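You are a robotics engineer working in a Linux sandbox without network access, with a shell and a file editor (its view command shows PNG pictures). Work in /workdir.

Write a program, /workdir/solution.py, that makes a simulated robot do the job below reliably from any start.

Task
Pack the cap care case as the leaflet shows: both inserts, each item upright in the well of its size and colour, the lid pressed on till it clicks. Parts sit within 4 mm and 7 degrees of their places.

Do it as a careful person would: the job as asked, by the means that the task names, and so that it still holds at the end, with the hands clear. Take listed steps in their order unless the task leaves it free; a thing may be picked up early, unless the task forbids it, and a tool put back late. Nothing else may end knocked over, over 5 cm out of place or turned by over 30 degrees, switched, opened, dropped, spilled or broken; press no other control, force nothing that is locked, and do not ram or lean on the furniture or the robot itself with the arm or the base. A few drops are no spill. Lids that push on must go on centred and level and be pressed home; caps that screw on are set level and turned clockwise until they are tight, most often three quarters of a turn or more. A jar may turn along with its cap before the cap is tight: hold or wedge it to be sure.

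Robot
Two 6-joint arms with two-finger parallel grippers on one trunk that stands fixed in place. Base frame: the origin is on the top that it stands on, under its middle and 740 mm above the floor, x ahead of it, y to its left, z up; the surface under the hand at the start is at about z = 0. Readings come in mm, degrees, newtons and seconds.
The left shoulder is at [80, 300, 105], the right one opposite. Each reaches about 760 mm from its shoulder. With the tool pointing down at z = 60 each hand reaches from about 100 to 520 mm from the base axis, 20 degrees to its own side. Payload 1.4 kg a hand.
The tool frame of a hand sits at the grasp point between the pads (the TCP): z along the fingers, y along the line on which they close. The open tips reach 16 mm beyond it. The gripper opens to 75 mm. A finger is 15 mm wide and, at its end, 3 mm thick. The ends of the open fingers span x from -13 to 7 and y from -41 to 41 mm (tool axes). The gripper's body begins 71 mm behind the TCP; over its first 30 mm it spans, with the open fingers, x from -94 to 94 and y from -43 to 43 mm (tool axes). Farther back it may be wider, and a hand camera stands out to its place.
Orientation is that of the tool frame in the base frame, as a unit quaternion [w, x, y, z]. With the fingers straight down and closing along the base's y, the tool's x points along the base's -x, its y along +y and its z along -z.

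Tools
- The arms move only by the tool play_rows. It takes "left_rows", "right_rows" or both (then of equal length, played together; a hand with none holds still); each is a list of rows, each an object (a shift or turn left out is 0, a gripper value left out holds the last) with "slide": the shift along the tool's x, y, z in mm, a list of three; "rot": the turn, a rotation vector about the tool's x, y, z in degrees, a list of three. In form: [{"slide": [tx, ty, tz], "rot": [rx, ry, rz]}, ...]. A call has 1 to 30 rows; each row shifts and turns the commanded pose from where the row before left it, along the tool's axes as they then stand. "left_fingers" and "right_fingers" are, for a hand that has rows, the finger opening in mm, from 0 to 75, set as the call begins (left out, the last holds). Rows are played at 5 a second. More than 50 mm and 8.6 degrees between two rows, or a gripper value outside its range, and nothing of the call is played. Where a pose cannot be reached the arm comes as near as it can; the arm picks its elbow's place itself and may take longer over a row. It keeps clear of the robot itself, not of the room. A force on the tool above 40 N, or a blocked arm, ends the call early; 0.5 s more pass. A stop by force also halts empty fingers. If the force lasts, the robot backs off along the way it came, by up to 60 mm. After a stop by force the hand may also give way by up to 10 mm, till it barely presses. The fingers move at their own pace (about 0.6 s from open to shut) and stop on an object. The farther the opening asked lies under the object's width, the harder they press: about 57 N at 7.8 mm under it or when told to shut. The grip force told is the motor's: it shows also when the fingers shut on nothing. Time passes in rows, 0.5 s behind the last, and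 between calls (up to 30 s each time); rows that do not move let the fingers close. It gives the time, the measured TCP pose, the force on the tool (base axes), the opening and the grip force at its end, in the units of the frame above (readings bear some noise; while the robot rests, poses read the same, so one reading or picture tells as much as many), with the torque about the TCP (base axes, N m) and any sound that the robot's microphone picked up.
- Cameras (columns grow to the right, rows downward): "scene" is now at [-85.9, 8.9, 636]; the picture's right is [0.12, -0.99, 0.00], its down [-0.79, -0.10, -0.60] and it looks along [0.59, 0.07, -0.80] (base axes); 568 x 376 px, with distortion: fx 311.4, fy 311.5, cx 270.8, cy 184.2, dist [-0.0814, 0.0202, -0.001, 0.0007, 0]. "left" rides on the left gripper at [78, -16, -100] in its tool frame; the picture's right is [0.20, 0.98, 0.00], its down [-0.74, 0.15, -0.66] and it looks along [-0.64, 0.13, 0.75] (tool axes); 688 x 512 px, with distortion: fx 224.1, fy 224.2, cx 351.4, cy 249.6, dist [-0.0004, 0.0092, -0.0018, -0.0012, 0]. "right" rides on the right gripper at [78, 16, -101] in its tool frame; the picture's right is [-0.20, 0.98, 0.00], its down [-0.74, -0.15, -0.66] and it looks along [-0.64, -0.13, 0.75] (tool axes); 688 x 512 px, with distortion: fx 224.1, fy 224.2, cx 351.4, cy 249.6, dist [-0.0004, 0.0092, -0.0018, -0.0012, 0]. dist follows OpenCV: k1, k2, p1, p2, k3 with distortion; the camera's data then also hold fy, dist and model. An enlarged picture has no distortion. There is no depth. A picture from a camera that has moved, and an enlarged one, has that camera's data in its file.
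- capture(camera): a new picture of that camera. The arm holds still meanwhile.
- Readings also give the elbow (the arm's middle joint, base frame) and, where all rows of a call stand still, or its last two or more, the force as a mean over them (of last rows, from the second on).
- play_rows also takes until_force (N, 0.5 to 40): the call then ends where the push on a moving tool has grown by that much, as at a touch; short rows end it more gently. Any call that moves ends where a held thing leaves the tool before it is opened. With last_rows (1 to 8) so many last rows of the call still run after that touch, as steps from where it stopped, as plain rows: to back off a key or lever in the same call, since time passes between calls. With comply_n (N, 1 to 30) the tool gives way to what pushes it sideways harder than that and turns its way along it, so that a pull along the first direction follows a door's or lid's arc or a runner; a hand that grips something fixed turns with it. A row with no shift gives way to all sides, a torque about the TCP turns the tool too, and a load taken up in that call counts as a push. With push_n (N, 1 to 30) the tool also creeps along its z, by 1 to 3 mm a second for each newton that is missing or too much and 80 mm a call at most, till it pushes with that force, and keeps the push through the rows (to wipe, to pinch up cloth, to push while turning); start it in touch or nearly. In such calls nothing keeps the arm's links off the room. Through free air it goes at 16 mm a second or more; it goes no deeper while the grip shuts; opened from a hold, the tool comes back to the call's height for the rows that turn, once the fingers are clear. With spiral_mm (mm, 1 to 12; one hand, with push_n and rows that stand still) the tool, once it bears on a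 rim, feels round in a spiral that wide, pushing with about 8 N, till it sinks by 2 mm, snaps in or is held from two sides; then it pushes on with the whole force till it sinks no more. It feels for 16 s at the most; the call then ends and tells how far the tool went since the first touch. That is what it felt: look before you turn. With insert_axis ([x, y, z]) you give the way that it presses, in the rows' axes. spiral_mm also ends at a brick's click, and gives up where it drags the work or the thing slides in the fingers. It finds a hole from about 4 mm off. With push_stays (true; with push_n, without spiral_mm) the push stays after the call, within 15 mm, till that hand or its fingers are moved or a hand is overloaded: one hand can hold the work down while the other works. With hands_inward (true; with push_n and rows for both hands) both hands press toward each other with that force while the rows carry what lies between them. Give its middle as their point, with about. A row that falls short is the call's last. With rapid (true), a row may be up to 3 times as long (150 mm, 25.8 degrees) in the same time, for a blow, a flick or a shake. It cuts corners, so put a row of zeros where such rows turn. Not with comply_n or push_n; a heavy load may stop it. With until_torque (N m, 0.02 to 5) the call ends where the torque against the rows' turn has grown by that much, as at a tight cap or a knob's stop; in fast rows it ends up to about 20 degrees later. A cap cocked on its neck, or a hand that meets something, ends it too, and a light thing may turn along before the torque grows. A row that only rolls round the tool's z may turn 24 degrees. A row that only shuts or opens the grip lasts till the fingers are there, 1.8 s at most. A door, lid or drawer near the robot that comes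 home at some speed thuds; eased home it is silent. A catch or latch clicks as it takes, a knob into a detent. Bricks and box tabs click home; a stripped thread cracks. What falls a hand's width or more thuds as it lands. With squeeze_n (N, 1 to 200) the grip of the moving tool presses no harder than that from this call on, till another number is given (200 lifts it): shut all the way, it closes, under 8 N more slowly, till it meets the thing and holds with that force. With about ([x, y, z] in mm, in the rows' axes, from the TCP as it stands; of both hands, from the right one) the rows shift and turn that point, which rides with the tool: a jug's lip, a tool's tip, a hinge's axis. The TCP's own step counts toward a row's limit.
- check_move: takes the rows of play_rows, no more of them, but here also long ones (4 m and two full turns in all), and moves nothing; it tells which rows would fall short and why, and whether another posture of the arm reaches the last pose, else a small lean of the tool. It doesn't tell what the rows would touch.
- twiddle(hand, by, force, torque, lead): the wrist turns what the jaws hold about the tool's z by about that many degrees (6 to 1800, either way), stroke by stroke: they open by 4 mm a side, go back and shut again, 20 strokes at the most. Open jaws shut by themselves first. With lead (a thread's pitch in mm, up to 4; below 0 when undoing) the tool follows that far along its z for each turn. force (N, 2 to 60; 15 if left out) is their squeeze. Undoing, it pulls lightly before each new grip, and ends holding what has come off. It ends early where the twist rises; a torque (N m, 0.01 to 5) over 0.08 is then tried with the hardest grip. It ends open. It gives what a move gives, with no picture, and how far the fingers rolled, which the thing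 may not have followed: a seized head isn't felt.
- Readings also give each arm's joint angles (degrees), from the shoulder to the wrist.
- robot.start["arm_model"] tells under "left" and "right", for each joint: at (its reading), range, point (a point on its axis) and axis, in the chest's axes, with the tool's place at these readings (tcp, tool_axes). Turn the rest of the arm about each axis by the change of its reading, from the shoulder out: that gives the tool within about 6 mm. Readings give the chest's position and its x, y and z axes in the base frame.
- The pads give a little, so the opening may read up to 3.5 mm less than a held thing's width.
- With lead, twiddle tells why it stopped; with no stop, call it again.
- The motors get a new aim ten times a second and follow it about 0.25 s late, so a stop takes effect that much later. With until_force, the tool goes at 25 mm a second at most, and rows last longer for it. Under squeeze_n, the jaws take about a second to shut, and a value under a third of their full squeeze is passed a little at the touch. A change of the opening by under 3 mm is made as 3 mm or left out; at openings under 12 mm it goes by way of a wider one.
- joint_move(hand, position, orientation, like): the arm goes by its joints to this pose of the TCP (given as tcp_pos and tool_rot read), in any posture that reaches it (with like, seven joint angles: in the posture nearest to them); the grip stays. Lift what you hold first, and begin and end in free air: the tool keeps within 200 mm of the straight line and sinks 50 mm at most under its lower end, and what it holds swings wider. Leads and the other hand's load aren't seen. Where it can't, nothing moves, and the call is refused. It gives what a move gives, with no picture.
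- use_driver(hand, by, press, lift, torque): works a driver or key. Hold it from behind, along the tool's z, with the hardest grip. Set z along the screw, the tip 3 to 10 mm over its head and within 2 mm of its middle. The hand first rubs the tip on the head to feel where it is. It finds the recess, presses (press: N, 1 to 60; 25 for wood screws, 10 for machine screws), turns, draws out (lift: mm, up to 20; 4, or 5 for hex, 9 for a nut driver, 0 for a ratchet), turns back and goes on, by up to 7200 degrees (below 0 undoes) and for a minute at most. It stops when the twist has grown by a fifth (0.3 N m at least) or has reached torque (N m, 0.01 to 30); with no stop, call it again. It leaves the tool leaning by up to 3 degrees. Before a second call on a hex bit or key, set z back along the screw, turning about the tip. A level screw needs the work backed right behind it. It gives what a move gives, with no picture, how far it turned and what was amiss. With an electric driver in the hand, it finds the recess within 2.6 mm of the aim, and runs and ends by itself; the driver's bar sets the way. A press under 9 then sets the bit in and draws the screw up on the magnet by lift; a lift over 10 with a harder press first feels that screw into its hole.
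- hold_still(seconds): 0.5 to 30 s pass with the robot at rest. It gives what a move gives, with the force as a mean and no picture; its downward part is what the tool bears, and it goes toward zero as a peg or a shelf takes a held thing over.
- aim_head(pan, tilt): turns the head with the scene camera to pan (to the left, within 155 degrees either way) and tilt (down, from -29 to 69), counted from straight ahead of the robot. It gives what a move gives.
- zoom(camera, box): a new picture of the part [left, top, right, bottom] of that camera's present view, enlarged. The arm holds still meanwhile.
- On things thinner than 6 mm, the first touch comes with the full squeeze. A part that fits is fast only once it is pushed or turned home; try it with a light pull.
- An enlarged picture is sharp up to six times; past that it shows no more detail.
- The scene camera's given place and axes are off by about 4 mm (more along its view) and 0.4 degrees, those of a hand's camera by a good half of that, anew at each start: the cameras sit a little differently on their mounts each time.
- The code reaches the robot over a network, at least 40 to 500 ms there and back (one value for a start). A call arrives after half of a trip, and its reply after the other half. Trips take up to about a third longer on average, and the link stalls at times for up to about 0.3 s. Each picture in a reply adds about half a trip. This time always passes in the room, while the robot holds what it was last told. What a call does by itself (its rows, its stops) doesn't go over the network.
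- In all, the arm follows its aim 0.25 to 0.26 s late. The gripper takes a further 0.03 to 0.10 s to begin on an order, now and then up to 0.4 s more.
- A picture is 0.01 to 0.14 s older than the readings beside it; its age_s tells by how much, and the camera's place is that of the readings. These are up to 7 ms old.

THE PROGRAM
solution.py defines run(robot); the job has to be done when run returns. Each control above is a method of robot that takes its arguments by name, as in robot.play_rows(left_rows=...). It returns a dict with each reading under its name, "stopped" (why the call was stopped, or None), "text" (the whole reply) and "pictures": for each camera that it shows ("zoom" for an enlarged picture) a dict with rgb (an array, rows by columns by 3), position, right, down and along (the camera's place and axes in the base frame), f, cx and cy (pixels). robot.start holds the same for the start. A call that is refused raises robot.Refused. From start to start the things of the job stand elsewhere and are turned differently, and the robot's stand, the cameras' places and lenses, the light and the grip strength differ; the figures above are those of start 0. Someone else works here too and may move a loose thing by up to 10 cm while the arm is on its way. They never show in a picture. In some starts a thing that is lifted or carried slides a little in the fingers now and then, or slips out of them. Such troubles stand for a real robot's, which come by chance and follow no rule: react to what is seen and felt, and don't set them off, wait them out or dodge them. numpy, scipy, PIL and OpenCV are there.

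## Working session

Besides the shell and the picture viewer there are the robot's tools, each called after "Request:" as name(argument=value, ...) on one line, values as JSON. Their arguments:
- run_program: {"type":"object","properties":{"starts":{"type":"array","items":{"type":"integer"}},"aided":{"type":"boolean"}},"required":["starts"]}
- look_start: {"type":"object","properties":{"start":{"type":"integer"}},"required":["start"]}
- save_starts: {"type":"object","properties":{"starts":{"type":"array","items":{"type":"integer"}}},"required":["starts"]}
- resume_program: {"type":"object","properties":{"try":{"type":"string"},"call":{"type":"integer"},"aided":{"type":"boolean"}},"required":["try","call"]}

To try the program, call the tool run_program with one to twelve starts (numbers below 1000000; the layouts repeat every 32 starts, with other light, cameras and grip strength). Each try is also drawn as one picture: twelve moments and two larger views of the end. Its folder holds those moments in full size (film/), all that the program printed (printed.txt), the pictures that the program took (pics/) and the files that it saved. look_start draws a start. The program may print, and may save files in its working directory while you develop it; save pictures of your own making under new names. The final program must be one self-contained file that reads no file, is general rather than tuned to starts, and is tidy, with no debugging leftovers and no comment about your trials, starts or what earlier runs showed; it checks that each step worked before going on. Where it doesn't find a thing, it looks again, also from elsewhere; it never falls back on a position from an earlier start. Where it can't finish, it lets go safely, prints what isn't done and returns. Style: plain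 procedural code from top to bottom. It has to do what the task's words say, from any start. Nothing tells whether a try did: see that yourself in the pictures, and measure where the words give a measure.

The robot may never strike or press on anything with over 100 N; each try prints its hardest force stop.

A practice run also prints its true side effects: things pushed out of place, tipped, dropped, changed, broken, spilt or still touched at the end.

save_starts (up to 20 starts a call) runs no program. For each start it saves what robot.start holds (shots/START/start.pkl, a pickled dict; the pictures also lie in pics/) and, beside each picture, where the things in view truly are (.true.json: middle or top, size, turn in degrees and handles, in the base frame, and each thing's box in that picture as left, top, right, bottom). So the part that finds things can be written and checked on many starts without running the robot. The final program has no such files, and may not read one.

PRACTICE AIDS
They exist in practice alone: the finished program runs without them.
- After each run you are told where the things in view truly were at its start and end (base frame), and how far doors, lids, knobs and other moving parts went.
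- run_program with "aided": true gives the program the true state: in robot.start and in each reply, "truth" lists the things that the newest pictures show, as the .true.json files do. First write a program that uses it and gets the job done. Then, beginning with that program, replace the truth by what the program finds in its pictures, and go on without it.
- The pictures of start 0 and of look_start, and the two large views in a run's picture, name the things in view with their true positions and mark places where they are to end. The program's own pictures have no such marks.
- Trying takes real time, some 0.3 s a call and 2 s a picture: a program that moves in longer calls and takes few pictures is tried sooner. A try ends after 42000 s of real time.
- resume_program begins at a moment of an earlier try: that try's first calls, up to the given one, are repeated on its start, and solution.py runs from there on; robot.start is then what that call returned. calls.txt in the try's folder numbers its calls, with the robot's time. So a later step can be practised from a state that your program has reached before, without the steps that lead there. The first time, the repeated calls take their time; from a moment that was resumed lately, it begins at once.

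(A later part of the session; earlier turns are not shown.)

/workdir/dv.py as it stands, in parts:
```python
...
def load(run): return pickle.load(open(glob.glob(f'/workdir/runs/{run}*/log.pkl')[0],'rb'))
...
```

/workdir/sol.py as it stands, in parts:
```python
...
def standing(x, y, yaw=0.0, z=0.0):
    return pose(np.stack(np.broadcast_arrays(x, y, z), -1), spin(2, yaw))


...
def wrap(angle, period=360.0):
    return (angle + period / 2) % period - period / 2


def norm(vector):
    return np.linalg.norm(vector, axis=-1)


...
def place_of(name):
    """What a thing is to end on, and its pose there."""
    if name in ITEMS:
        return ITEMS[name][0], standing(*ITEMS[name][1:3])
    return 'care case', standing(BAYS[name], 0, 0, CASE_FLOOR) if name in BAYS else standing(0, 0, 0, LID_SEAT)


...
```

Request:
run_program(starts=[159,160,161,162,163,164,165,166,167,168,169,171])

```text
start 159: the program ran to its end; ended at 933 s after 591 calls; force stops 0; side effects: none; picture: runs/058_start159/film.png
truly, at the start (base frame, mm): care case middle [292.0, 41.0, 16.0], turned 44.0 degrees; grey insert middle [595.0, -276.0, 21.0], turned -82.0 degrees; wash bottle middle [188.0, 319.0, 39.0], turned 152.0 degrees; rinse bottle middle [166.0, 259.0, 39.0], turned -66.0 degrees; proofer bottle middle [477.0, 281.0, 39.0], turned -15.0 degrees; wax jar middle [302.0, 357.0, 22.0], turned 48.0 degrees; paste jar middle [169.0, 504.0, 22.0], turned 81.0 degrees; balm jar middle [330.0, 285.0, 22.0], turned -172.0 degrees; green insert middle [510.0, -450.0, 21.0], turned -90.0 degrees; red fabric pen middle [365.0, -225.0, 44.0], turned -94.0 degrees; black fabric pen middle [363.0, -270.0, 44.0], turned -94.0 degrees; purple fabric pen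 middle [360.0, -314.0, 44.0], turned -94.0 degrees; teal fabric pen middle [357.0, -359.0, 44.0], turned -94.0 degrees; suede eraser middle [281.0, -254.0, 22.0], turned 139.0 degrees; sweatband tape middle [186.0, -231.0, 21.0], turned 34.0 degrees; felt brush middle [348.0, -450.0, 22.0], turned -159.0 degrees
truly, at the end (base frame, mm): care case middle [292.0, 41.0, 16.0], turned 44.0 degrees; grey insert middle [238.0, -11.0, 27.0], turned 44.0 degrees; wash bottle middle [251.0, -85.0, 45.0], turned 46.0 degrees; rinse bottle middle [208.0, -41.0, 45.0], turned -142.0 degrees; proofer bottle middle [165.0, 2.0, 45.0], turned -76.0 degrees; wax jar middle [311.0, -26.0, 28.0], turned -13.0 degrees; paste jar middle [270.0, 19.0, 28.0], turned 20.0 degrees; balm jar middle [226.0, 61.0, 28.0], turned 142.0 degrees; green insert middle [345.0, 92.0, 27.0], turned 44.0 degrees; red fabric pen middle [356.0, 8.0, 46.0], turned -64.0 degrees; black fabric pen middle [324.0, 41.0, 46.0], turned -50.0 degrees; purple fabric pen middle [293.0, 73.0, 46.0], turned -35.0 degrees; teal fabric pen middle [261.0, 106.0, 46.0], turned -20.0 degrees; suede eraser middle [388.0, 49.0, 28.0], turned -135.0 degrees; sweatband tape middle [302.0, 136.0, 27.0], turned 78.0 degrees; felt brush middle [426.0, 84.0, 28.0], turned 44.0 degrees
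The case is packed and its lid has clicked home.

start 160: the program ran to its end; ended at 947 s after 562 calls; force stops 0; side effects: none; picture: runs/058_start160/film.png
truly, at the start (base frame, mm): care case middle [349.0, 182.0, 16.0], turned -91.0 degrees; grey insert middle [533.0, -165.0, 21.0], turned -93.0 degrees; wash bottle middle [171.0, 244.0, 39.0], turned 99.0 degrees; rinse bottle middle [493.0, 334.0, 39.0], turned -136.0 degrees; proofer bottle middle [239.0, 504.0, 39.0], turned -73.0 degrees; wax jar middle [324.0, 600.0, 22.0], turned 83.0 degrees; balm jar middle [329.0, 396.0, 22.0], turned 19.0 degrees; green insert middle [548.0, -349.0, 21.0], turned -90.0 degrees; red fabric pen middle [342.0, -100.0, 44.0], turned -79.0 degrees; black fabric pen middle [351.0, -144.0, 44.0], turned -79.0 degrees; purple fabric pen middle [360.0, -188.0, 44.0], turned -79.0 degrees; teal fabric pen middle [369.0, -232.0, 44.0], turned -79.0 degrees; suede eraser middle [154.0, 67.0, 22.0], turned -112.0 degrees; sweatband tape middle [150.0, -108.0, 21.0], turned 87.0 degrees; felt brush middle [188.0, -297.0, 22.0], turned 178.0 degrees; stain soap middle [142.0, -205.0, 22.0], turned 37.0 degrees
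truly, at the end (base frame, mm): care case middle [349.0, 182.0, 16.0], turned -91.0 degrees; grey insert middle [350.0, 257.0, 27.0], turned -91.0 degrees; wash bottle middle [289.0, 299.0, 45.0], turned 98.0 degrees; rinse bottle middle [349.0, 298.0, 45.0], turned -137.0 degrees; proofer bottle middle [411.0, 298.0, 45.0], turned -119.0 degrees; wax jar middle [287.0, 215.0, 28.0], turned 22.0 degrees; paste jar middle [348.0, 214.0, 28.0], turned -100.0 degrees; balm jar middle [410.0, 213.0, 28.0], turned -12.0 degrees; green insert middle [347.0, 108.0, 27.0], turned -91.0 degrees; red fabric pen middle [279.0, 160.0, 46.0], turned -50.0 degrees; black fabric pen middle [324.0, 159.0, 46.0], turned -50.0 degrees; purple fabric pen middle [370.0, 158.0, 46.0], turned -50.0 degrees; teal fabric pen middle [417.0, 158.0, 46.0], turned -35.0 degrees; suede eraser middle [286.0, 108.0, 28.0], turned -91.0 degrees; sweatband tape middle [408.0, 106.0, 27.0], turned 146.0 degrees; felt brush middle [287.0, 57.0, 28.0], turned 89.0 degrees
The case is packed and its lid has clicked home.

start 161: the program ran to its end; ended at 905 s after 570 calls; force stops 0; side effects: none; picture: runs/058_start161/film.png
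truly, at the start (base frame, mm): care case middle [319.0, 119.0, 16.0], turned -90.0 degrees; grey insert middle [529.0, -173.0, 21.0], turned -90.0 degrees; wash bottle middle [217.0, 490.0, 39.0], turned -101.0 degrees; rinse bottle middle [316.0, 327.0, 39.0], turned -141.0 degrees; proofer bottle middle [484.0, 314.0, 39.0], turned -110.0 degrees; wax jar middle [318.0, 607.0, 22.0], turned -77.0 degrees; paste jar middle [128.0, 183.0, 22.0], turned -8.0 degrees; balm jar middle [396.0, 333.0, 22.0], turned -172.0 degrees; green insert middle [538.0, -347.0, 21.0], turned -85.0 degrees; red fabric pen middle [361.0, -91.0, 44.0], turned -91.0 degrees; black fabric pen middle [360.0, -136.0, 44.0], turned -91.0 degrees; purple fabric pen middle [359.0, -181.0, 44.0], turned -91.0 degrees; teal fabric pen middle [358.0, -226.0, 44.0], turned -91.0 degrees; suede eraser middle [136.0, -71.0, 22.0], turned 39.0 degrees; sweatband tape middle [269.0, -167.0, 21.0], turned -50.0 degrees; felt brush middle [252.0, -82.0, 22.0], turned -173.0 degrees
truly, at the end (base frame, mm): care case middle [319.0, 119.0, 16.0], turned -90.0 degrees; grey insert middle [319.0, 194.0, 27.0], turned -90.0 degrees; wash bottle middle [257.0, 235.0, 45.0], turned -161.0 degrees; rinse bottle middle [319.0, 235.0, 45.0], turned -170.0 degrees; proofer bottle middle [380.0, 236.0, 45.0], turned -125.0 degrees; wax jar middle [258.0, 151.0, 28.0], turned -151.0 degrees; paste jar middle [320.0, 152.0, 28.0], turned -22.0 degrees; balm jar middle [380.0, 152.0, 28.0], turned 158.0 degrees; green insert middle [320.0, 45.0, 27.0], turned -90.0 degrees; red fabric pen middle [250.0, 96.0, 46.0], turned -61.0 degrees; black fabric pen middle [297.0, 96.0, 46.0], turned -60.0 degrees;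 purple fabric pen middle [343.0, 97.0, 46.0], turned -46.0 degrees; teal fabric pen middle [389.0, 97.0, 46.0], turned -61.0 degrees; suede eraser middle [259.0, 44.0, 28.0], turned 91.0 degrees; sweatband tape middle [382.0, 45.0, 27.0], turned -64.0 degrees; felt brush middle [260.0, -6.0, 28.0], turned -90.0 degrees
The case is packed and its lid has clicked home.

start 162: the program ran to its end; ended at 804 s after 554 calls; force stops 0; side effects: none; picture: runs/058_start162/film.png
truly, at the start (base frame, mm): care case middle [345.0, -87.0, 16.0], turned -92.0 degrees; grey insert middle [525.0, -370.0, 21.0], turned -99.0 degrees; wash bottle middle [376.0, 117.0, 39.0], turned -89.0 degrees; rinse bottle middle [278.0, 228.0, 39.0], turned 18.0 degrees; proofer bottle middle [313.0, 123.0, 39.0], turned 9.0 degrees; wax jar middle [300.0, 319.0, 22.0], turned 34.0 degrees; paste jar middle [67.0, 152.0, 22.0], turned -73.0 degrees; balm jar middle [149.0, 300.0, 22.0], turned -93.0 degrees; green insert middle [510.0, -550.0, 21.0], turned -90.0 degrees; red fabric pen middle [352.0, -283.0, 44.0], turned -93.0 degrees; black fabric pen middle [349.0, -328.0, 44.0], turned -93.0 degrees; purple fabric pen middle [347.0, -372.0, 44.0], turned -93.0 degrees; teal fabric pen middle [345.0, -417.0, 44.0], turned -93.0 degrees; suede eraser middle [188.0, 13.0, 22.0], turned 7.0 degrees; sweatband tape middle [180.0, -332.0, 21.0], turned -30.0 degrees; felt brush middle [497.0, -182.0, 22.0], turned 5.0 degrees
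truly, at the end (base frame, mm): care case middle [345.0, -86.0, 16.0], turned -92.0 degrees; grey insert middle [348.0, -12.0, 27.0], turned -91.0 degrees; wash bottle middle [289.0, 32.0, 45.0], turned -106.0 degrees; rinse bottle middle [350.0, 31.0, 45.0], turned -14.0 degrees; proofer bottle middle [410.0, 29.0, 45.0], turned 7.0 degrees; wax jar middle [286.0, -52.0, 28.0], turned -13.0 degrees; paste jar middle [348.0, -54.0, 28.0], turned -60.0 degrees; balm jar middle [409.0, -55.0, 28.0], turned 69.0 degrees; green insert middle [343.0, -161.0, 27.0], turned -91.0 degrees; red fabric pen middle [275.0, -109.0, 46.0], turned -49.0 degrees; black fabric pen middle [320.0, -110.0, 46.0], turned -50.0 degrees; purple fabric pen middle [367.0, -110.0, 46.0], turned -49.0 degrees; teal fabric pen middle [412.0, -112.0, 46.0], turned -34.0 degrees; suede eraser middle [282.0, -159.0, 28.0], turned -91.0 degrees; sweatband tape middle [405.0, -163.0, 27.0], turned 59.0 degrees; felt brush middle [282.0, -211.0, 28.0], turned -91.0 degrees
The case is packed and its lid has clicked home.

start 163: the program ran to its end; ended at 748 s after 518 calls; force stops 0; side effects: none; picture: runs/058_start163/film.png
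truly, at the start (base frame, mm): care case middle [327.0, -169.0, 16.0], turned -90.0 degrees; grey insert middle [511.0, -473.0, 21.0], turned -92.0 degrees; wash bottle middle [143.0, -192.0, 39.0], turned 107.0 degrees; rinse bottle middle [225.0, 89.0, 39.0], turned -121.0 degrees; proofer bottle middle [119.0, 107.0, 39.0], turned -69.0 degrees; wax jar middle [272.0, 165.0, 22.0], turned -147.0 degrees; paste jar middle [239.0, 296.0, 22.0], turned -14.0 degrees; balm jar middle [347.0, 245.0, 22.0], turned -98.0 degrees; green insert middle [510.0, -650.0, 21.0], turned -90.0 degrees; red fabric pen middle [370.0, -378.0, 44.0], turned -87.0 degrees; black fabric pen middle [373.0, -423.0, 44.0], turned -87.0 degrees; purple fabric pen middle [375.0, -468.0, 44.0], turned -87.0 degrees; teal fabric pen middle [378.0, -513.0, 44.0], turned -87.0 degrees; suede eraser middle [242.0, -609.0, 22.0], turned -170.0 degrees; sweatband tape middle [304.0, -407.0, 21.0], turned -123.0 degrees; felt brush middle [164.0, -520.0, 22.0], turned -108.0 degrees
truly, at the end (base frame, mm): care case middle [327.0, -169.0, 16.0], turned -90.0 degrees; grey insert middle [326.0, -95.0, 27.0], turned -90.0 degrees; wash bottle middle [264.0, -53.0, 45.0], turned 137.0 degrees; rinse bottle middle [327.0, -53.0, 45.0], turned -151.0 degrees; proofer bottle middle [389.0, -54.0, 45.0], turned -114.0 degrees; wax jar middle [265.0, -137.0, 28.0], turned -163.0 degrees; paste jar middle [326.0, -138.0, 28.0], turned -104.0 degrees; balm jar middle [387.0, -137.0, 28.0], turned -113.0 degrees; green insert middle [326.0, -244.0, 27.0], turned -90.0 degrees; red fabric pen middle [258.0, -193.0, 46.0], turned -42.0 degrees; black fabric pen middle [303.0, -192.0, 46.0], turned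 -41.0 degrees; purple fabric pen middle [349.0, -192.0, 46.0], turned -42.0 degrees; teal fabric pen middle [395.0, -194.0, 46.0], turned -45.0 degrees; suede eraser middle [265.0, -244.0, 28.0], turned -90.0 degrees; sweatband tape middle [388.0, -244.0, 27.0], turned -108.0 degrees; felt brush middle [266.0, -296.0, 28.0], turned -90.0 degrees
The case is packed and its lid has clicked home.

start 164: the program ran to its end; ended at 989 s after 598 calls; force stops 0; side effects: none; picture: runs/058_start164/film.png
truly, at the start (base frame, mm): care case middle [335.0, 140.0, 16.0], turned -90.0 degrees; grey insert middle [518.0, -176.0, 21.0], turned -86.0 degrees; wash bottle middle [182.0, 242.0, 39.0], turned -116.0 degrees; rinse bottle middle [343.0, 567.0, 39.0], turned -52.0 degrees; proofer bottle middle [180.0, 581.0, 39.0], turned -92.0 degrees; wax jar middle [131.0, 119.0, 22.0], turned 80.0 degrees; paste jar middle [309.0, 438.0, 22.0], turned 143.0 degrees; balm jar middle [487.0, 188.0, 22.0], turned 87.0 degrees; green insert middle [517.0, -344.0, 21.0], turned -91.0 degrees; red fabric pen middle [315.0, -94.0, 44.0], turned -68.0 degrees; black fabric pen middle [332.0, -136.0, 44.0], turned -68.0 degrees; purple fabric pen middle [348.0, -178.0, 44.0], turned -68.0 degrees; teal fabric pen middle [365.0, -219.0, 44.0], turned -68.0 degrees; suede eraser middle [196.0, -69.0, 22.0], turned 103.0 degrees; sweatband tape middle [483.0, 75.0, 21.0], turned -112.0 degrees; felt brush middle [128.0, -153.0, 22.0], turned 25.0 degrees
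truly, at the end (base frame, mm): care case middle [335.0, 140.0, 16.0], turned -90.0 degrees; grey insert middle [335.0, 214.0, 27.0], turned -90.0 degrees; wash bottle middle [274.0, 256.0, 45.0], turned -146.0 degrees; rinse bottle middle [335.0, 256.0, 45.0], turned -98.0 degrees; proofer bottle middle [397.0, 256.0, 45.0], turned -152.0 degrees; wax jar middle [275.0, 171.0, 28.0], turned 105.0 degrees; paste jar middle [336.0, 171.0, 28.0], turned 68.0 degrees; balm jar middle [397.0, 172.0, 28.0], turned 86.0 degrees; green insert middle [334.0, 65.0, 27.0], turned -90.0 degrees; red fabric pen middle [265.0, 116.0, 46.0], turned -38.0 degrees; black fabric pen middle [311.0, 116.0, 46.0], turned -38.0 degrees; purple fabric pen middle [357.0, 117.0, 46.0], turned -22.0 degrees; teal fabric pen middle [404.0, 117.0, 46.0], turned -38.0 degrees; suede eraser middle [272.0, 65.0, 28.0], turned 90.0 degrees; sweatband tape middle [396.0, 66.0, 27.0], turned -97.0 degrees; felt brush middle [274.0, 15.0, 28.0], turned 90.0 degrees
The case is packed and its lid has clicked home.

start 165: the program ran to its end; ended at 847 s after 557 calls; force stops 0; side effects: none; picture: runs/058_start165/film.png
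truly, at the start (base frame, mm): care case middle [328.0, 34.0, 16.0], turned -97.0 degrees; grey insert middle [596.0, -262.0, 21.0], turned -93.0 degrees; wash bottle middle [215.0, 326.0, 39.0], turned -62.0 degrees; rinse bottle middle [374.0, 276.0, 39.0], turned 28.0 degrees; proofer bottle middle [137.0, 233.0, 39.0], turned -68.0 degrees; wax jar middle [170.0, -25.0, 22.0], turned 106.0 degrees; paste jar middle [339.0, 529.0, 22.0], turned -23.0 degrees; balm jar middle [461.0, 250.0, 22.0], turned -93.0 degrees; green insert middle [593.0, -441.0, 21.0], turned -89.0 degrees; red fabric pen middle [319.0, -182.0, 44.0], turned -83.0 degrees; black fabric pen middle [324.0, -227.0, 44.0], turned -83.0 degrees; purple fabric pen middle [330.0, -271.0, 44.0], turned -83.0 degrees; teal fabric pen middle [335.0, -316.0, 44.0], turned -83.0 degrees; suede eraser middle [449.0, -312.0, 22.0], turned -74.0 degrees; sweatband tape middle [361.0, -409.0, 21.0], turned -37.0 degrees; felt brush middle [452.0, -190.0, 22.0], turned -101.0 degrees
truly, at the end (base frame, mm): care case middle [328.0, 34.0, 16.0], turned -97.0 degrees; grey insert middle [337.0, 108.0, 27.0], turned -97.0 degrees; wash bottle middle [282.0, 157.0, 45.0], turned -100.0 degrees; rinse bottle middle [344.0, 149.0, 45.0], turned 6.0 degrees; proofer bottle middle [404.0, 142.0, 45.0], turned -75.0 degrees; wax jar middle [272.0, 73.0, 28.0], turned 129.0 degrees; paste jar middle [332.0, 67.0, 28.0], turned -121.0 degrees; balm jar middle [393.0, 58.0, 28.0], turned -116.0 degrees; green insert middle [318.0, -40.0, 27.0], turned -97.0 degrees; red fabric pen middle [257.0, 21.0, 46.0], turned -46.0 degrees; black fabric pen middle [301.0, 13.0, 46.0], turned -46.0 degrees; purple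 fabric pen middle [347.0, 7.0, 46.0], turned -46.0 degrees; teal fabric pen middle [394.0, 3.0, 46.0], turned -44.0 degrees; suede eraser middle [259.0, -31.0, 28.0], turned -97.0 degrees; sweatband tape middle [380.0, -48.0, 27.0], turned -14.0 degrees; felt brush middle [252.0, -83.0, 28.0], turned -98.0 degrees
The case is packed and its lid has clicked home.

start 166: the program ran to its end; ended at 790 s after 538 calls; force stops 0; side effects: none; picture: runs/058_start166/film.png
truly, at the start (base frame, mm): care case middle [342.0, 121.0, 16.0], turned -89.0 degrees; grey insert middle [557.0, -151.0, 21.0], turned -94.0 degrees; wash bottle middle [373.0, 320.0, 39.0], turned 90.0 degrees; rinse bottle middle [395.0, 438.0, 39.0], turned -6.0 degrees; proofer bottle middle [173.0, 470.0, 39.0], turned -75.0 degrees; wax jar middle [308.0, 343.0, 22.0], turned -71.0 degrees; paste jar middle [353.0, 597.0, 22.0], turned -105.0 degrees; balm jar middle [232.0, 329.0, 22.0], turned -120.0 degrees; green insert middle [507.0, -338.0, 21.0], turned -90.0 degrees; red fabric pen middle [372.0, -92.0, 44.0], turned -77.0 degrees; black fabric pen middle [382.0, -135.0, 44.0], turned -77.0 degrees; purple fabric pen middle [393.0, -179.0, 44.0], turned -77.0 degrees; teal fabric pen middle [403.0, -223.0, 44.0], turned -77.0 degrees; suede eraser middle [157.0, -10.0, 22.0], turned 34.0 degrees; sweatband tape middle [164.0, 77.0, 21.0], turned 118.0 degrees; felt brush middle [287.0, -367.0, 22.0], turned -178.0 degrees
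truly, at the end (base frame, mm): care case middle [342.0, 121.0, 16.0], turned -89.0 degrees; grey insert middle [340.0, 195.0, 27.0], turned -89.0 degrees; wash bottle middle [278.0, 235.0, 45.0], turned 75.0 degrees; rinse bottle middle [339.0, 236.0, 45.0], turned -36.0 degrees; proofer bottle middle [399.0, 237.0, 45.0], turned -133.0 degrees; wax jar middle [280.0, 151.0, 28.0], turned -100.0 degrees; paste jar middle [341.0, 152.0, 28.0], turned 166.0 degrees; balm jar middle [401.0, 153.0, 28.0], turned -164.0 degrees; green insert middle [343.0, 46.0, 27.0], turned -89.0 degrees; red fabric pen middle [272.0, 95.0, 46.0], turned -46.0 degrees; black fabric pen middle [319.0, 97.0, 46.0], turned -46.0 degrees; purple fabric pen middle [363.0, 98.0, 46.0], turned -46.0 degrees; teal fabric pen middle [410.0, 100.0, 46.0], turned -46.0 degrees; suede eraser middle [282.0, 45.0, 28.0], turned 91.0 degrees; sweatband tape middle [405.0, 48.0, 27.0], turned 164.0 degrees; felt brush middle [284.0, -6.0, 28.0], turned -89.0 degrees
The case is packed and its lid has clicked home.

start 167: the program ran to its end; ended at 851 s after 514 calls; force stops 0; side effects: none; picture: runs/058_start167/film.png
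truly, at the start (base frame, mm): care case middle [235.0, 140.0, 16.0], turned -90.0 degrees; grey insert middle [410.0, -175.0, 21.0], turned -90.0 degrees; wash bottle middle [372.0, 223.0, 39.0], turned -163.0 degrees; rinse bottle middle [338.0, 352.0, 39.0], turned 157.0 degrees; proofer bottle middle [122.0, 505.0, 39.0], turned 160.0 degrees; wax jar middle [231.0, 365.0, 22.0], turned -122.0 degrees; paste jar middle [385.0, 286.0, 22.0], turned 120.0 degrees; balm jar middle [236.0, 517.0, 22.0], turned -163.0 degrees; green insert middle [428.0, -350.0, 21.0], turned -93.0 degrees; red fabric pen middle [267.0, -117.0, 44.0], turned -94.0 degrees; black fabric pen middle [264.0, -162.0, 44.0], turned -94.0 degrees; purple fabric pen middle [261.0, -207.0, 44.0], turned -94.0 degrees; teal fabric pen middle [259.0, -252.0, 44.0], turned -94.0 degrees; suede eraser middle [390.0, -18.0, 22.0], turned -47.0 degrees; sweatband tape middle [-9.0, -231.0, 21.0], turned 159.0 degrees; felt brush middle [133.0, -77.0, 22.0], turned 78.0 degrees
truly, at the end (base frame, mm): care case middle [235.0, 140.0, 16.0], turned -90.0 degrees; grey insert middle [235.0, 215.0, 27.0], turned -90.0 degrees; wash bottle middle [172.0, 257.0, 45.0], turned -134.0 degrees; rinse bottle middle [234.0, 256.0, 45.0], turned 127.0 degrees; proofer bottle middle [295.0, 257.0, 45.0], turned 70.0 degrees; wax jar middle [174.0, 172.0, 28.0], turned -167.0 degrees; paste jar middle [235.0, 172.0, 28.0], turned 75.0 degrees; balm jar middle [297.0, 173.0, 28.0], turned 137.0 degrees; green insert middle [235.0, 65.0, 27.0], turned -90.0 degrees; red fabric pen middle [165.0, 116.0, 46.0], turned -63.0 degrees; black fabric pen middle [211.0, 117.0, 46.0], turned -48.0 degrees; purple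 fabric pen middle [257.0, 117.0, 46.0], turned -63.0 degrees; teal fabric pen middle [303.0, 118.0, 46.0], turned -48.0 degrees; suede eraser middle [173.0, 66.0, 28.0], turned -90.0 degrees; sweatband tape middle [297.0, 65.0, 27.0], turned -111.0 degrees; felt brush middle [175.0, 15.0, 28.0], turned 90.0 degrees
The case is packed and its lid has clicked home.

start 168: the program ran to its end; ended at 804 s after 511 calls; force stops 0; side effects: none; picture: runs/058_start168/film.png
truly, at the start (base frame, mm): care case middle [358.0, -171.0, 16.0], turned -89.0 degrees; grey insert middle [532.0, -467.0, 21.0], turned -85.0 degrees; wash bottle middle [416.0, 38.0, 39.0], turned -43.0 degrees; rinse bottle middle [211.0, 53.0, 39.0], turned -28.0 degrees; proofer bottle middle [100.0, 79.0, 39.0], turned 151.0 degrees; wax jar middle [179.0, -95.0, 22.0], turned 48.0 degrees; paste jar middle [320.0, 249.0, 22.0], turned -123.0 degrees; balm jar middle [183.0, 147.0, 22.0], turned -120.0 degrees; green insert middle [529.0, -647.0, 21.0], turned -94.0 degrees; red fabric pen middle [336.0, -398.0, 44.0], turned -76.0 degrees; black fabric pen middle [347.0, -442.0, 44.0], turned -76.0 degrees; purple fabric pen middle [358.0, -485.0, 44.0], turned -76.0 degrees; teal fabric pen middle [369.0, -529.0, 44.0], turned -76.0 degrees; suede eraser middle [208.0, -302.0, 22.0], turned -69.0 degrees; sweatband tape middle [153.0, -595.0, 21.0], turned 79.0 degrees; felt brush middle [359.0, -666.0, 22.0], turned -109.0 degrees
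truly, at the end (base frame, mm): care case middle [358.0, -171.0, 16.0], turned -89.0 degrees; grey insert middle [357.0, -97.0, 27.0], turned -89.0 degrees; wash bottle middle [295.0, -57.0, 45.0], turned -72.0 degrees; rinse bottle middle [355.0, -54.0, 45.0], turned -43.0 degrees; proofer bottle middle [417.0, -53.0, 45.0], turned 92.0 degrees; wax jar middle [297.0, -140.0, 28.0], turned 20.0 degrees; paste jar middle [358.0, -140.0, 28.0], turned -168.0 degrees; balm jar middle [420.0, -138.0, 28.0], turned -179.0 degrees; green insert middle [359.0, -245.0, 27.0], turned -89.0 degrees; red fabric pen middle [289.0, -196.0, 46.0], turned -30.0 degrees; black fabric pen middle [335.0, -195.0, 46.0], turned -30.0 degrees; purple fabric pen middle [381.0, -194.0, 46.0], turned -30.0 degrees; teal fabric pen middle [427.0, -192.0, 46.0], turned -30.0 degrees; suede eraser middle [297.0, -246.0, 28.0], turned 91.0 degrees; sweatband tape middle [422.0, -243.0, 27.0], turned 169.0 degrees; felt brush middle [300.0, -298.0, 28.0], turned -89.0 degrees
The case is packed and its lid has clicked home.

start 169: the program ran to its end; ended at 934 s after 551 calls; force stops 0; side effects: none; picture: runs/058_start169/film.png
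truly, at the start (base frame, mm): care case middle [282.0, 134.0, 16.0], turned -84.0 degrees; grey insert middle [555.0, -177.0, 21.0], turned -91.0 degrees; wash bottle middle [462.0, 140.0, 39.0], turned -2.0 degrees; rinse bottle middle [252.0, 542.0, 39.0], turned 107.0 degrees; proofer bottle middle [319.0, 526.0, 39.0], turned 21.0 degrees; wax jar middle [456.0, 238.0, 22.0], turned 77.0 degrees; paste jar middle [324.0, 447.0, 22.0], turned 57.0 degrees; balm jar middle [263.0, 381.0, 22.0], turned -106.0 degrees; green insert middle [572.0, -347.0, 21.0], turned -92.0 degrees; red fabric pen middle [365.0, -121.0, 44.0], turned -100.0 degrees; black fabric pen middle [358.0, -165.0, 44.0], turned -100.0 degrees; purple fabric pen middle [350.0, -209.0, 44.0], turned -100.0 degrees; teal fabric pen middle [342.0, -254.0, 44.0], turned -100.0 degrees; suede eraser middle [377.0, -397.0, 22.0], turned -1.0 degrees; sweatband tape middle [255.0, -338.0, 21.0], turned 176.0 degrees; felt brush middle [230.0, -176.0, 22.0], turned 67.0 degrees
truly, at the end (base frame, mm): care case middle [282.0, 134.0, 16.0], turned -84.0 degrees; grey insert middle [274.0, 208.0, 27.0], turned -84.0 degrees; wash bottle middle [208.0, 242.0, 45.0], turned 34.0 degrees; rinse bottle middle [270.0, 249.0, 45.0], turned 54.0 degrees; proofer bottle middle [330.0, 255.0, 45.0], turned -34.0 degrees; wax jar middle [217.0, 159.0, 28.0], turned 53.0 degrees; paste jar middle [279.0, 166.0, 28.0], turned -12.0 degrees; balm jar middle [338.0, 173.0, 28.0], turned -160.0 degrees; green insert middle [290.0, 60.0, 27.0], turned -84.0 degrees; red fabric pen middle [215.0, 102.0, 46.0], turned -64.0 degrees; black fabric pen middle [261.0, 108.0, 46.0], turned -64.0 degrees; purple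 fabric pen middle [307.0, 114.0, 46.0], turned -49.0 degrees; teal fabric pen middle [352.0, 118.0, 46.0], turned -64.0 degrees; suede eraser middle [229.0, 53.0, 28.0], turned 96.0 degrees; sweatband tape middle [352.0, 68.0, 27.0], turned -147.0 degrees; felt brush middle [236.0, 3.0, 28.0], turned 97.0 degrees
The case is packed and its lid has clicked home.

start 171: the program ran to its end; ended at 982 s after 663 calls; force stops 0; side effects: none; picture: runs/058_start171/film.png
truly, at the start (base frame, mm): care case middle [394.0, -119.0, 16.0], turned -88.0 degrees; grey insert middle [503.0, -468.0, 21.0], turned -93.0 degrees; wash bottle middle [230.0, 21.0, 39.0], turned 127.0 degrees; rinse bottle middle [156.0, -107.0, 39.0], turned -88.0 degrees; proofer bottle middle [257.0, 190.0, 39.0], turned -171.0 degrees; wax jar middle [251.0, -92.0, 22.0], turned -176.0 degrees; paste jar middle [196.0, -171.0, 22.0], turned 142.0 degrees; balm jar middle [158.0, 114.0, 22.0], turned -142.0 degrees; green insert middle [574.0, -654.0, 21.0], turned 77.0 degrees; red fabric pen middle [281.0, -425.0, 44.0], turned -74.0 degrees; black fabric pen middle [293.0, -468.0, 44.0], turned -74.0 degrees; purple fabric pen middle [306.0, -511.0, 44.0], turned -74.0 degrees; teal fabric pen middle [318.0, -555.0, 44.0], turned -74.0 degrees; suede eraser middle [353.0, -610.0, 22.0], turned -78.0 degrees; sweatband tape middle [64.0, -489.0, 21.0], turned 26.0 degrees; felt brush middle [187.0, -271.0, 22.0], turned -77.0 degrees
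truly, at the end (base frame, mm): care case middle [394.0, -119.0, 16.0], turned -88.0 degrees; grey insert middle [392.0, -44.0, 27.0], turned -89.0 degrees; wash bottle middle [331.0, -4.0, 45.0], turned 145.0 degrees; rinse bottle middle [392.0, -2.0, 45.0], turned -56.0 degrees; proofer bottle middle [453.0, 0.0, 45.0], turned 175.0 degrees; wax jar middle [332.0, -87.0, 28.0], turned 171.0 degrees; paste jar middle [392.0, -85.0, 28.0], turned 173.0 degrees; balm jar middle [454.0, -85.0, 28.0], turned 160.0 degrees; green insert middle [395.0, -193.0, 27.0], turned -88.0 degrees; red fabric pen middle [324.0, -143.0, 46.0], turned -12.0 degrees; black fabric pen middle [370.0, -141.0, 46.0], turned -12.0 degrees; purple fabric pen middle [416.0, -140.0, 46.0], turned -12.0 degrees; teal fabric pen middle [462.0, -140.0, 46.0], turned -12.0 degrees; suede eraser middle [333.0, -193.0, 28.0], turned -88.0 degrees; sweatband tape middle [457.0, -190.0, 27.0], turned 133.0 degrees; felt brush middle [337.0, -246.0, 28.0], turned -88.0 degrees
The case is packed and its lid has clicked home.
```

```bash
cd /workdir && ls runs/058_start159 runs/058_start159/film && tail -4 runs/058_start159/calls.txt | cut -c1-400 && cmp solution.py runs/058_start159/solution.py; python3 -c "
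import cv2,glob
for f in sorted(glob.glob('runs/058_start159/film/*'))[-3:]+['runs/058_start159/film.png']: print(f,cv2.imread(f).shape)"
```

```text
runs/058_start159:
calls.txt
film
film.png
pics
printed.txt
solution.py

runs/058_start159/film:
00_0s.png
01_20s.png
02_84s.png
03_117s.png
04_169s.png
05_213s.png
06_308s.png
07_383s.png
08_537s.png
09_662s.png
10_863s.png
11_933s.png
588 925.7 s play_rows
589 927.0 s play_rows
590 928.3 s play_rows
591 933.0 s play_rows
runs/058_start159/film/09_662s.png (400, 640, 3)
runs/058_start159/film/10_863s.png (400, 640, 3)
runs/058_start159/film/11_933s.png (400, 640, 3)
runs/058_start159/film.png (1000, 1280, 3)
```

View /workdir/runs/058_start159/film.png

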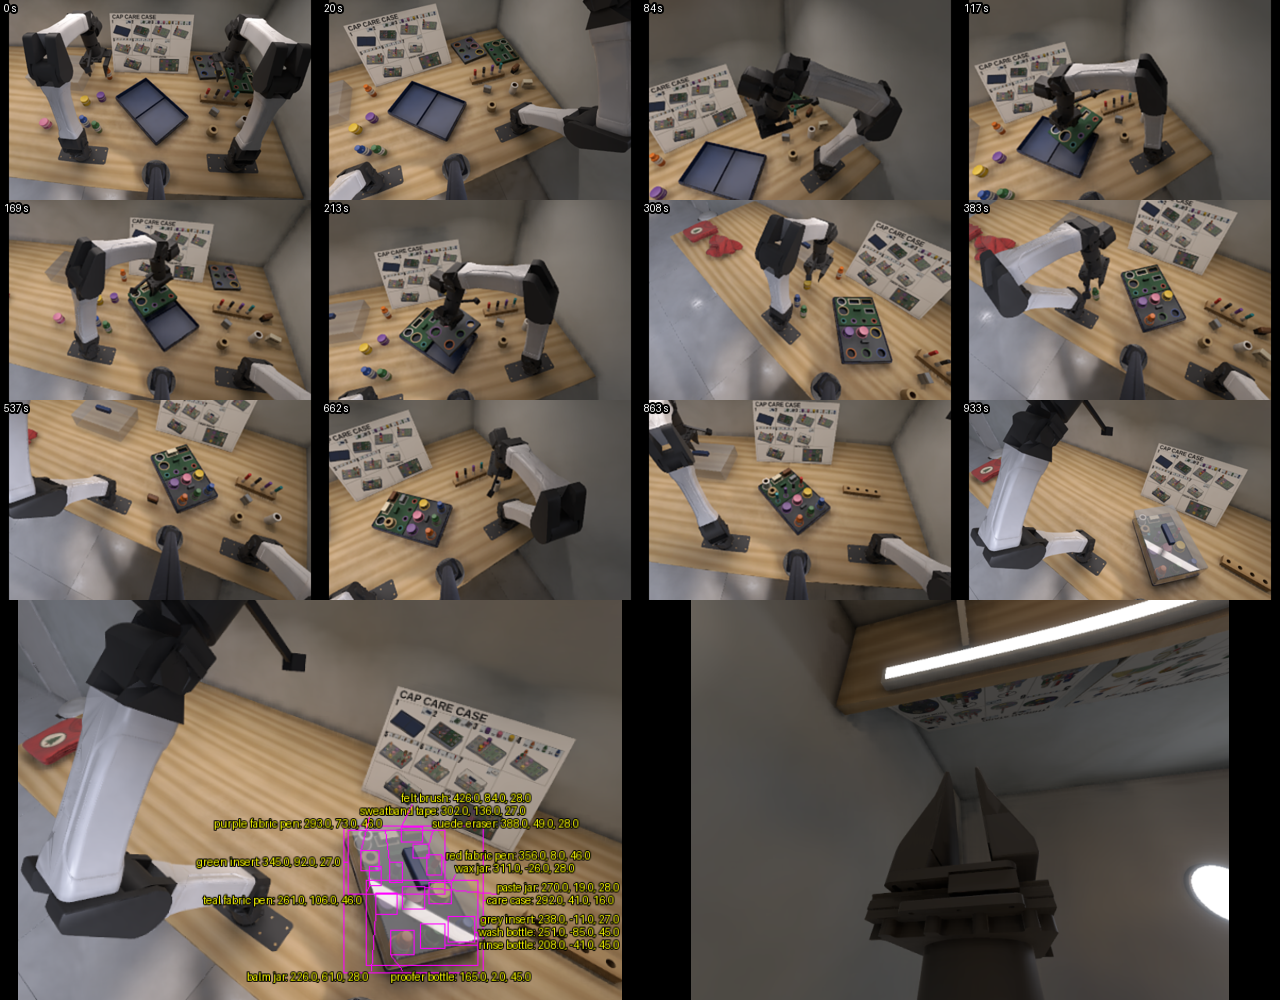

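```bash
cd /workdir && cat > v058.py <<'E'
import numpy as np,glob,json,cv2,os
import sol as S
names=['grey insert','wash bottle','rinse bottle','proofer bottle','wax jar','paste jar','balm jar','green insert','red fabric pen','black fabric pen','purple fabric pen','teal fabric pen','suede eraser','sweatband tape','felt brush']
# start: case x y yaw | x y of names | yaws of grey, green, eraser, brush
D={159:'292 41 44|238 -11 251 -85 208 -41 165 2 311 -26 270 19 226 61 345 92 356 8 324 41 293 73 261 106 388 49 302 136 426 84|44 44 -135 44',
160:'349 182 -91|350 257 289 299 349 298 411 298 287 215 348 214 410 213 347 108 279 160 324 159 370 158 417 158 286 108 408 106 287 57|-91 -91 -91 89',
161:'319 119 -90|319 194 257 235 319 235 380 236 258 151 320 152 380 152 320 45 250 96 297 96 343 97 389 97 259 44 382 45 260 -6|-90 -90 91 -90',
162:'345 -86 -92|348 -12 289 32 350 31 410 29 286 -52 348 -54 409 -55 343 -161 275 -109 320 -110 367 -110 412 -112 282 -159 405 -163 282 -211|-91 -91 -91 -91',
163:'327 -169 -90|326 -95 264 -53 327 -53 389 -54 265 -137 326 -138 387 -137 326 -244 258 -193 303 -192 349 -192 395 -194 265 -244 388 -244 266 -296|-90 -90 -90 -90',
164:'335 140 -90|335 214 274 256 335 256 397 256 275 171 336 171 397 172 334 65 265 116 311 116 357 117 404 117 272 65 396 66 274 15|-90 -90 90 90',
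165:'328 34 -97|337 108 282 157 344 149 404 142 272 73 332 67 393 58 318 -40 257 21 301 13 347 7 394 3 259 -31 380 -48 252 -83|-97 -97 -97 -98',
166:'342 121 -89|340 195 278 235 339 236 399 237 280 151 341 152 401 153 343 46 272 95 319 97 363 98 410 100 282 45 405 48 284 -6|-89 -89 91 -89',
167:'235 140 -90|235 215 172 257 234 256 295 257 174 172 235 172 297 173 235 65 165 116 211 117 257 117 303 118 173 66 297 65 175 15|-90 -90 -90 90',
168:'358 -171 -89|357 -97 295 -57 355 -54 417 -53 297 -140 358 -140 420 -138 359 -245 289 -196 335 -195 381 -194 427 -192 297 -246 422 -243 300 -298|-89 -89 91 -89',
169:'282 134 -84|274 208 208 242 270 249 330 255 217 159 279 166 338 173 290 60 215 102 261 108 307 114 352 118 229 53 352 68 236 3|-84 -84 96 97',
171:'394 -119 -88|392 -44 331 -4 392 -2 453 0 332 -87 392 -85 454 -85 395 -193 324 -143 370 -141 416 -140 462 -140 333 -193 457 -190 337 -246|-89 -88 -88 -88'}
A=[];B=[]
for s,t in D.items():
    c,p,y=[np.array(x.split(),float) for x in t.split('|')];C=S.standing(*c);e={}
    for n,q in zip(names,p.reshape(-1,2)):
        par,loc=S.place_of(n);F=C@(S.place_of(par)[1] if n in S.ITEMS else np.eye(4))@loc;e[n]=np.linalg.norm(F[:2,3]-q)
    w=max(e,key=e.get);print(s,'worst',w,round(e[w],1),'mm; turn',np.abs(np.r_[S.wrap(y[:2]-c[2]),S.wrap(y[2:]-c[2],180)]).max())
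    best=None
    for f in sorted(glob.glob(f'runs/058_start{s}/pics/*.json'),key=lambda f:int(os.path.basename(f).split('_')[0])):
        j=json.load(open(f))
        if j['position'][2]>550 and j['position'][0]<0 and 'dist' not in j:
            z=(np.r_[c[:2],16]-j['position'])@j['along']
            if abs(188*z/j['f']-199)<2.5 and abs((np.r_[c[:2],16]-j['position'])@j['right']/z*j['f']+j['cx']-284)<8: best=f
    im=cv2.imread(best[:-5]+'.png')[15:365,84:484];im=np.uint8(255*(im/255)**.8);cv2.putText(im,str(s),(5,22),0,.7,(0,255,255),2);A.append(im)
    im=cv2.imread(sorted(glob.glob(f'runs/058_start{s}/film/*'))[-1]);cv2.putText(im,str(s),(5,22),0,.7,(0,255,255),2);B.append(im)
cv2.imwrite('pics/filled058.png',np.vstack([np.hstack(A[i:i+4]) for i in range(0,12,4)]))
cv2.imwrite('pics/closed058.png',np.vstack([np.hstack(B[i:i+3]) for i in range(0,12,3)]))
E
OMP_NUM_THREADS=1 python3 v058.py
```

```text
159 worst proofer bottle 2.1 mm; turn 1.0Traceback (most recent call last):
  File "/workdir/v058.py", line 29, in <module>
    im=cv2.imread(best[:-5]+'.png')[15:365,84:484];im=np.uint8(255*(im/255)**.8);cv2.putText(im,str(s),(5,22),0,.7,(0,255,255),2);A.append(im)
                  ~~~~^^^^^
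TypeError: 'NoneType' object is not subscriptable
```

```bash
cd /workdir && ls runs/058_start159/pics | wc -l; ls runs/058_start159/pics | sort -n | tail -12 | tr '\n' ' '; python3 - <<'E'
import glob,json,os,numpy as np
for f in sorted(glob.glob('/workdir/runs/058_start159/pics/*.json'),key=lambda f:int(os.path.basename(f).split('_')[0]))[-12:]:
    j=json.load(open(f));z=(np.r_[292,41,16]-j['position'])@j['along'];print(os.path.basename(f),np.round(j['position']),round(188*z/j['f']),'dist' in j,round((np.r_[292,41,16]-j['position'])@j['right']/z*j['f']+j['cx']))
E
```

```text
424
606_zoom.json 606_zoom.png 608_zoom.json 608_zoom.png 610_zoom.json 610_zoom.png 612_zoom.json 612_zoom.png 619_zoom.json 619_zoom.png 622_zoom.json 622_zoom.png 589_zoom.json [-91.   6. 630.] 203 False 284
593_zoom.json [-93.  45. 645.] 232 False 463
595_zoom.json [470. 444. 206.] -186 False 89
598_zoom.json [475. 445. 182.] -195 False 98
602_zoom.json [469. 440. 192.] -184 False 94
604_zoom.json [201.   2. 278.] 183 False 349
606_zoom.json [212. -20. 239.] 169 False 352
608_zoom.json [229. -40. 207.] 156 False 353
610_zoom.json [230. -40. 209.] 156 False 351
612_zoom.json [229. -39. 206.] 154 False 349
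619_zoom.json [227. -37. 226.] 164 False 351
622_zoom.json [221. 104. 240.] 173 False 346
```

```bash
cd /workdir && sed -i "s/-199)<2.5/-202)<9/; s/-284)<8/-284)<15/" v058.py && OMP_NUM_THREADS=1 python3 v058.py
```

```text
159 worst proofer bottle 2.1 mm; turn 1.0
160 worst rinse bottle 2.1 mm; turn 0.0
161 worst teal fabric pen 2.5 mm; turn 1.0
162 worst felt brush 2.7 mm; turn 1.0
163 worst wash bottle 2.0 mm; turn 0.0
164 worst suede eraser 1.9 mm; turn 0.0
165 worst red fabric pen 2.5 mm; turn 1.0
166 worst proofer bottle 2.6 mm; turn 0.0
167 worst teal fabric pen 2.1 mm; turn 0.0
168 worst sweatband tape 2.4 mm; turn 0.0
169 worst sweatband tape 2.5 mm; turn 1.0
171 worst suede eraser 3.9 mm; turn 1.0
```

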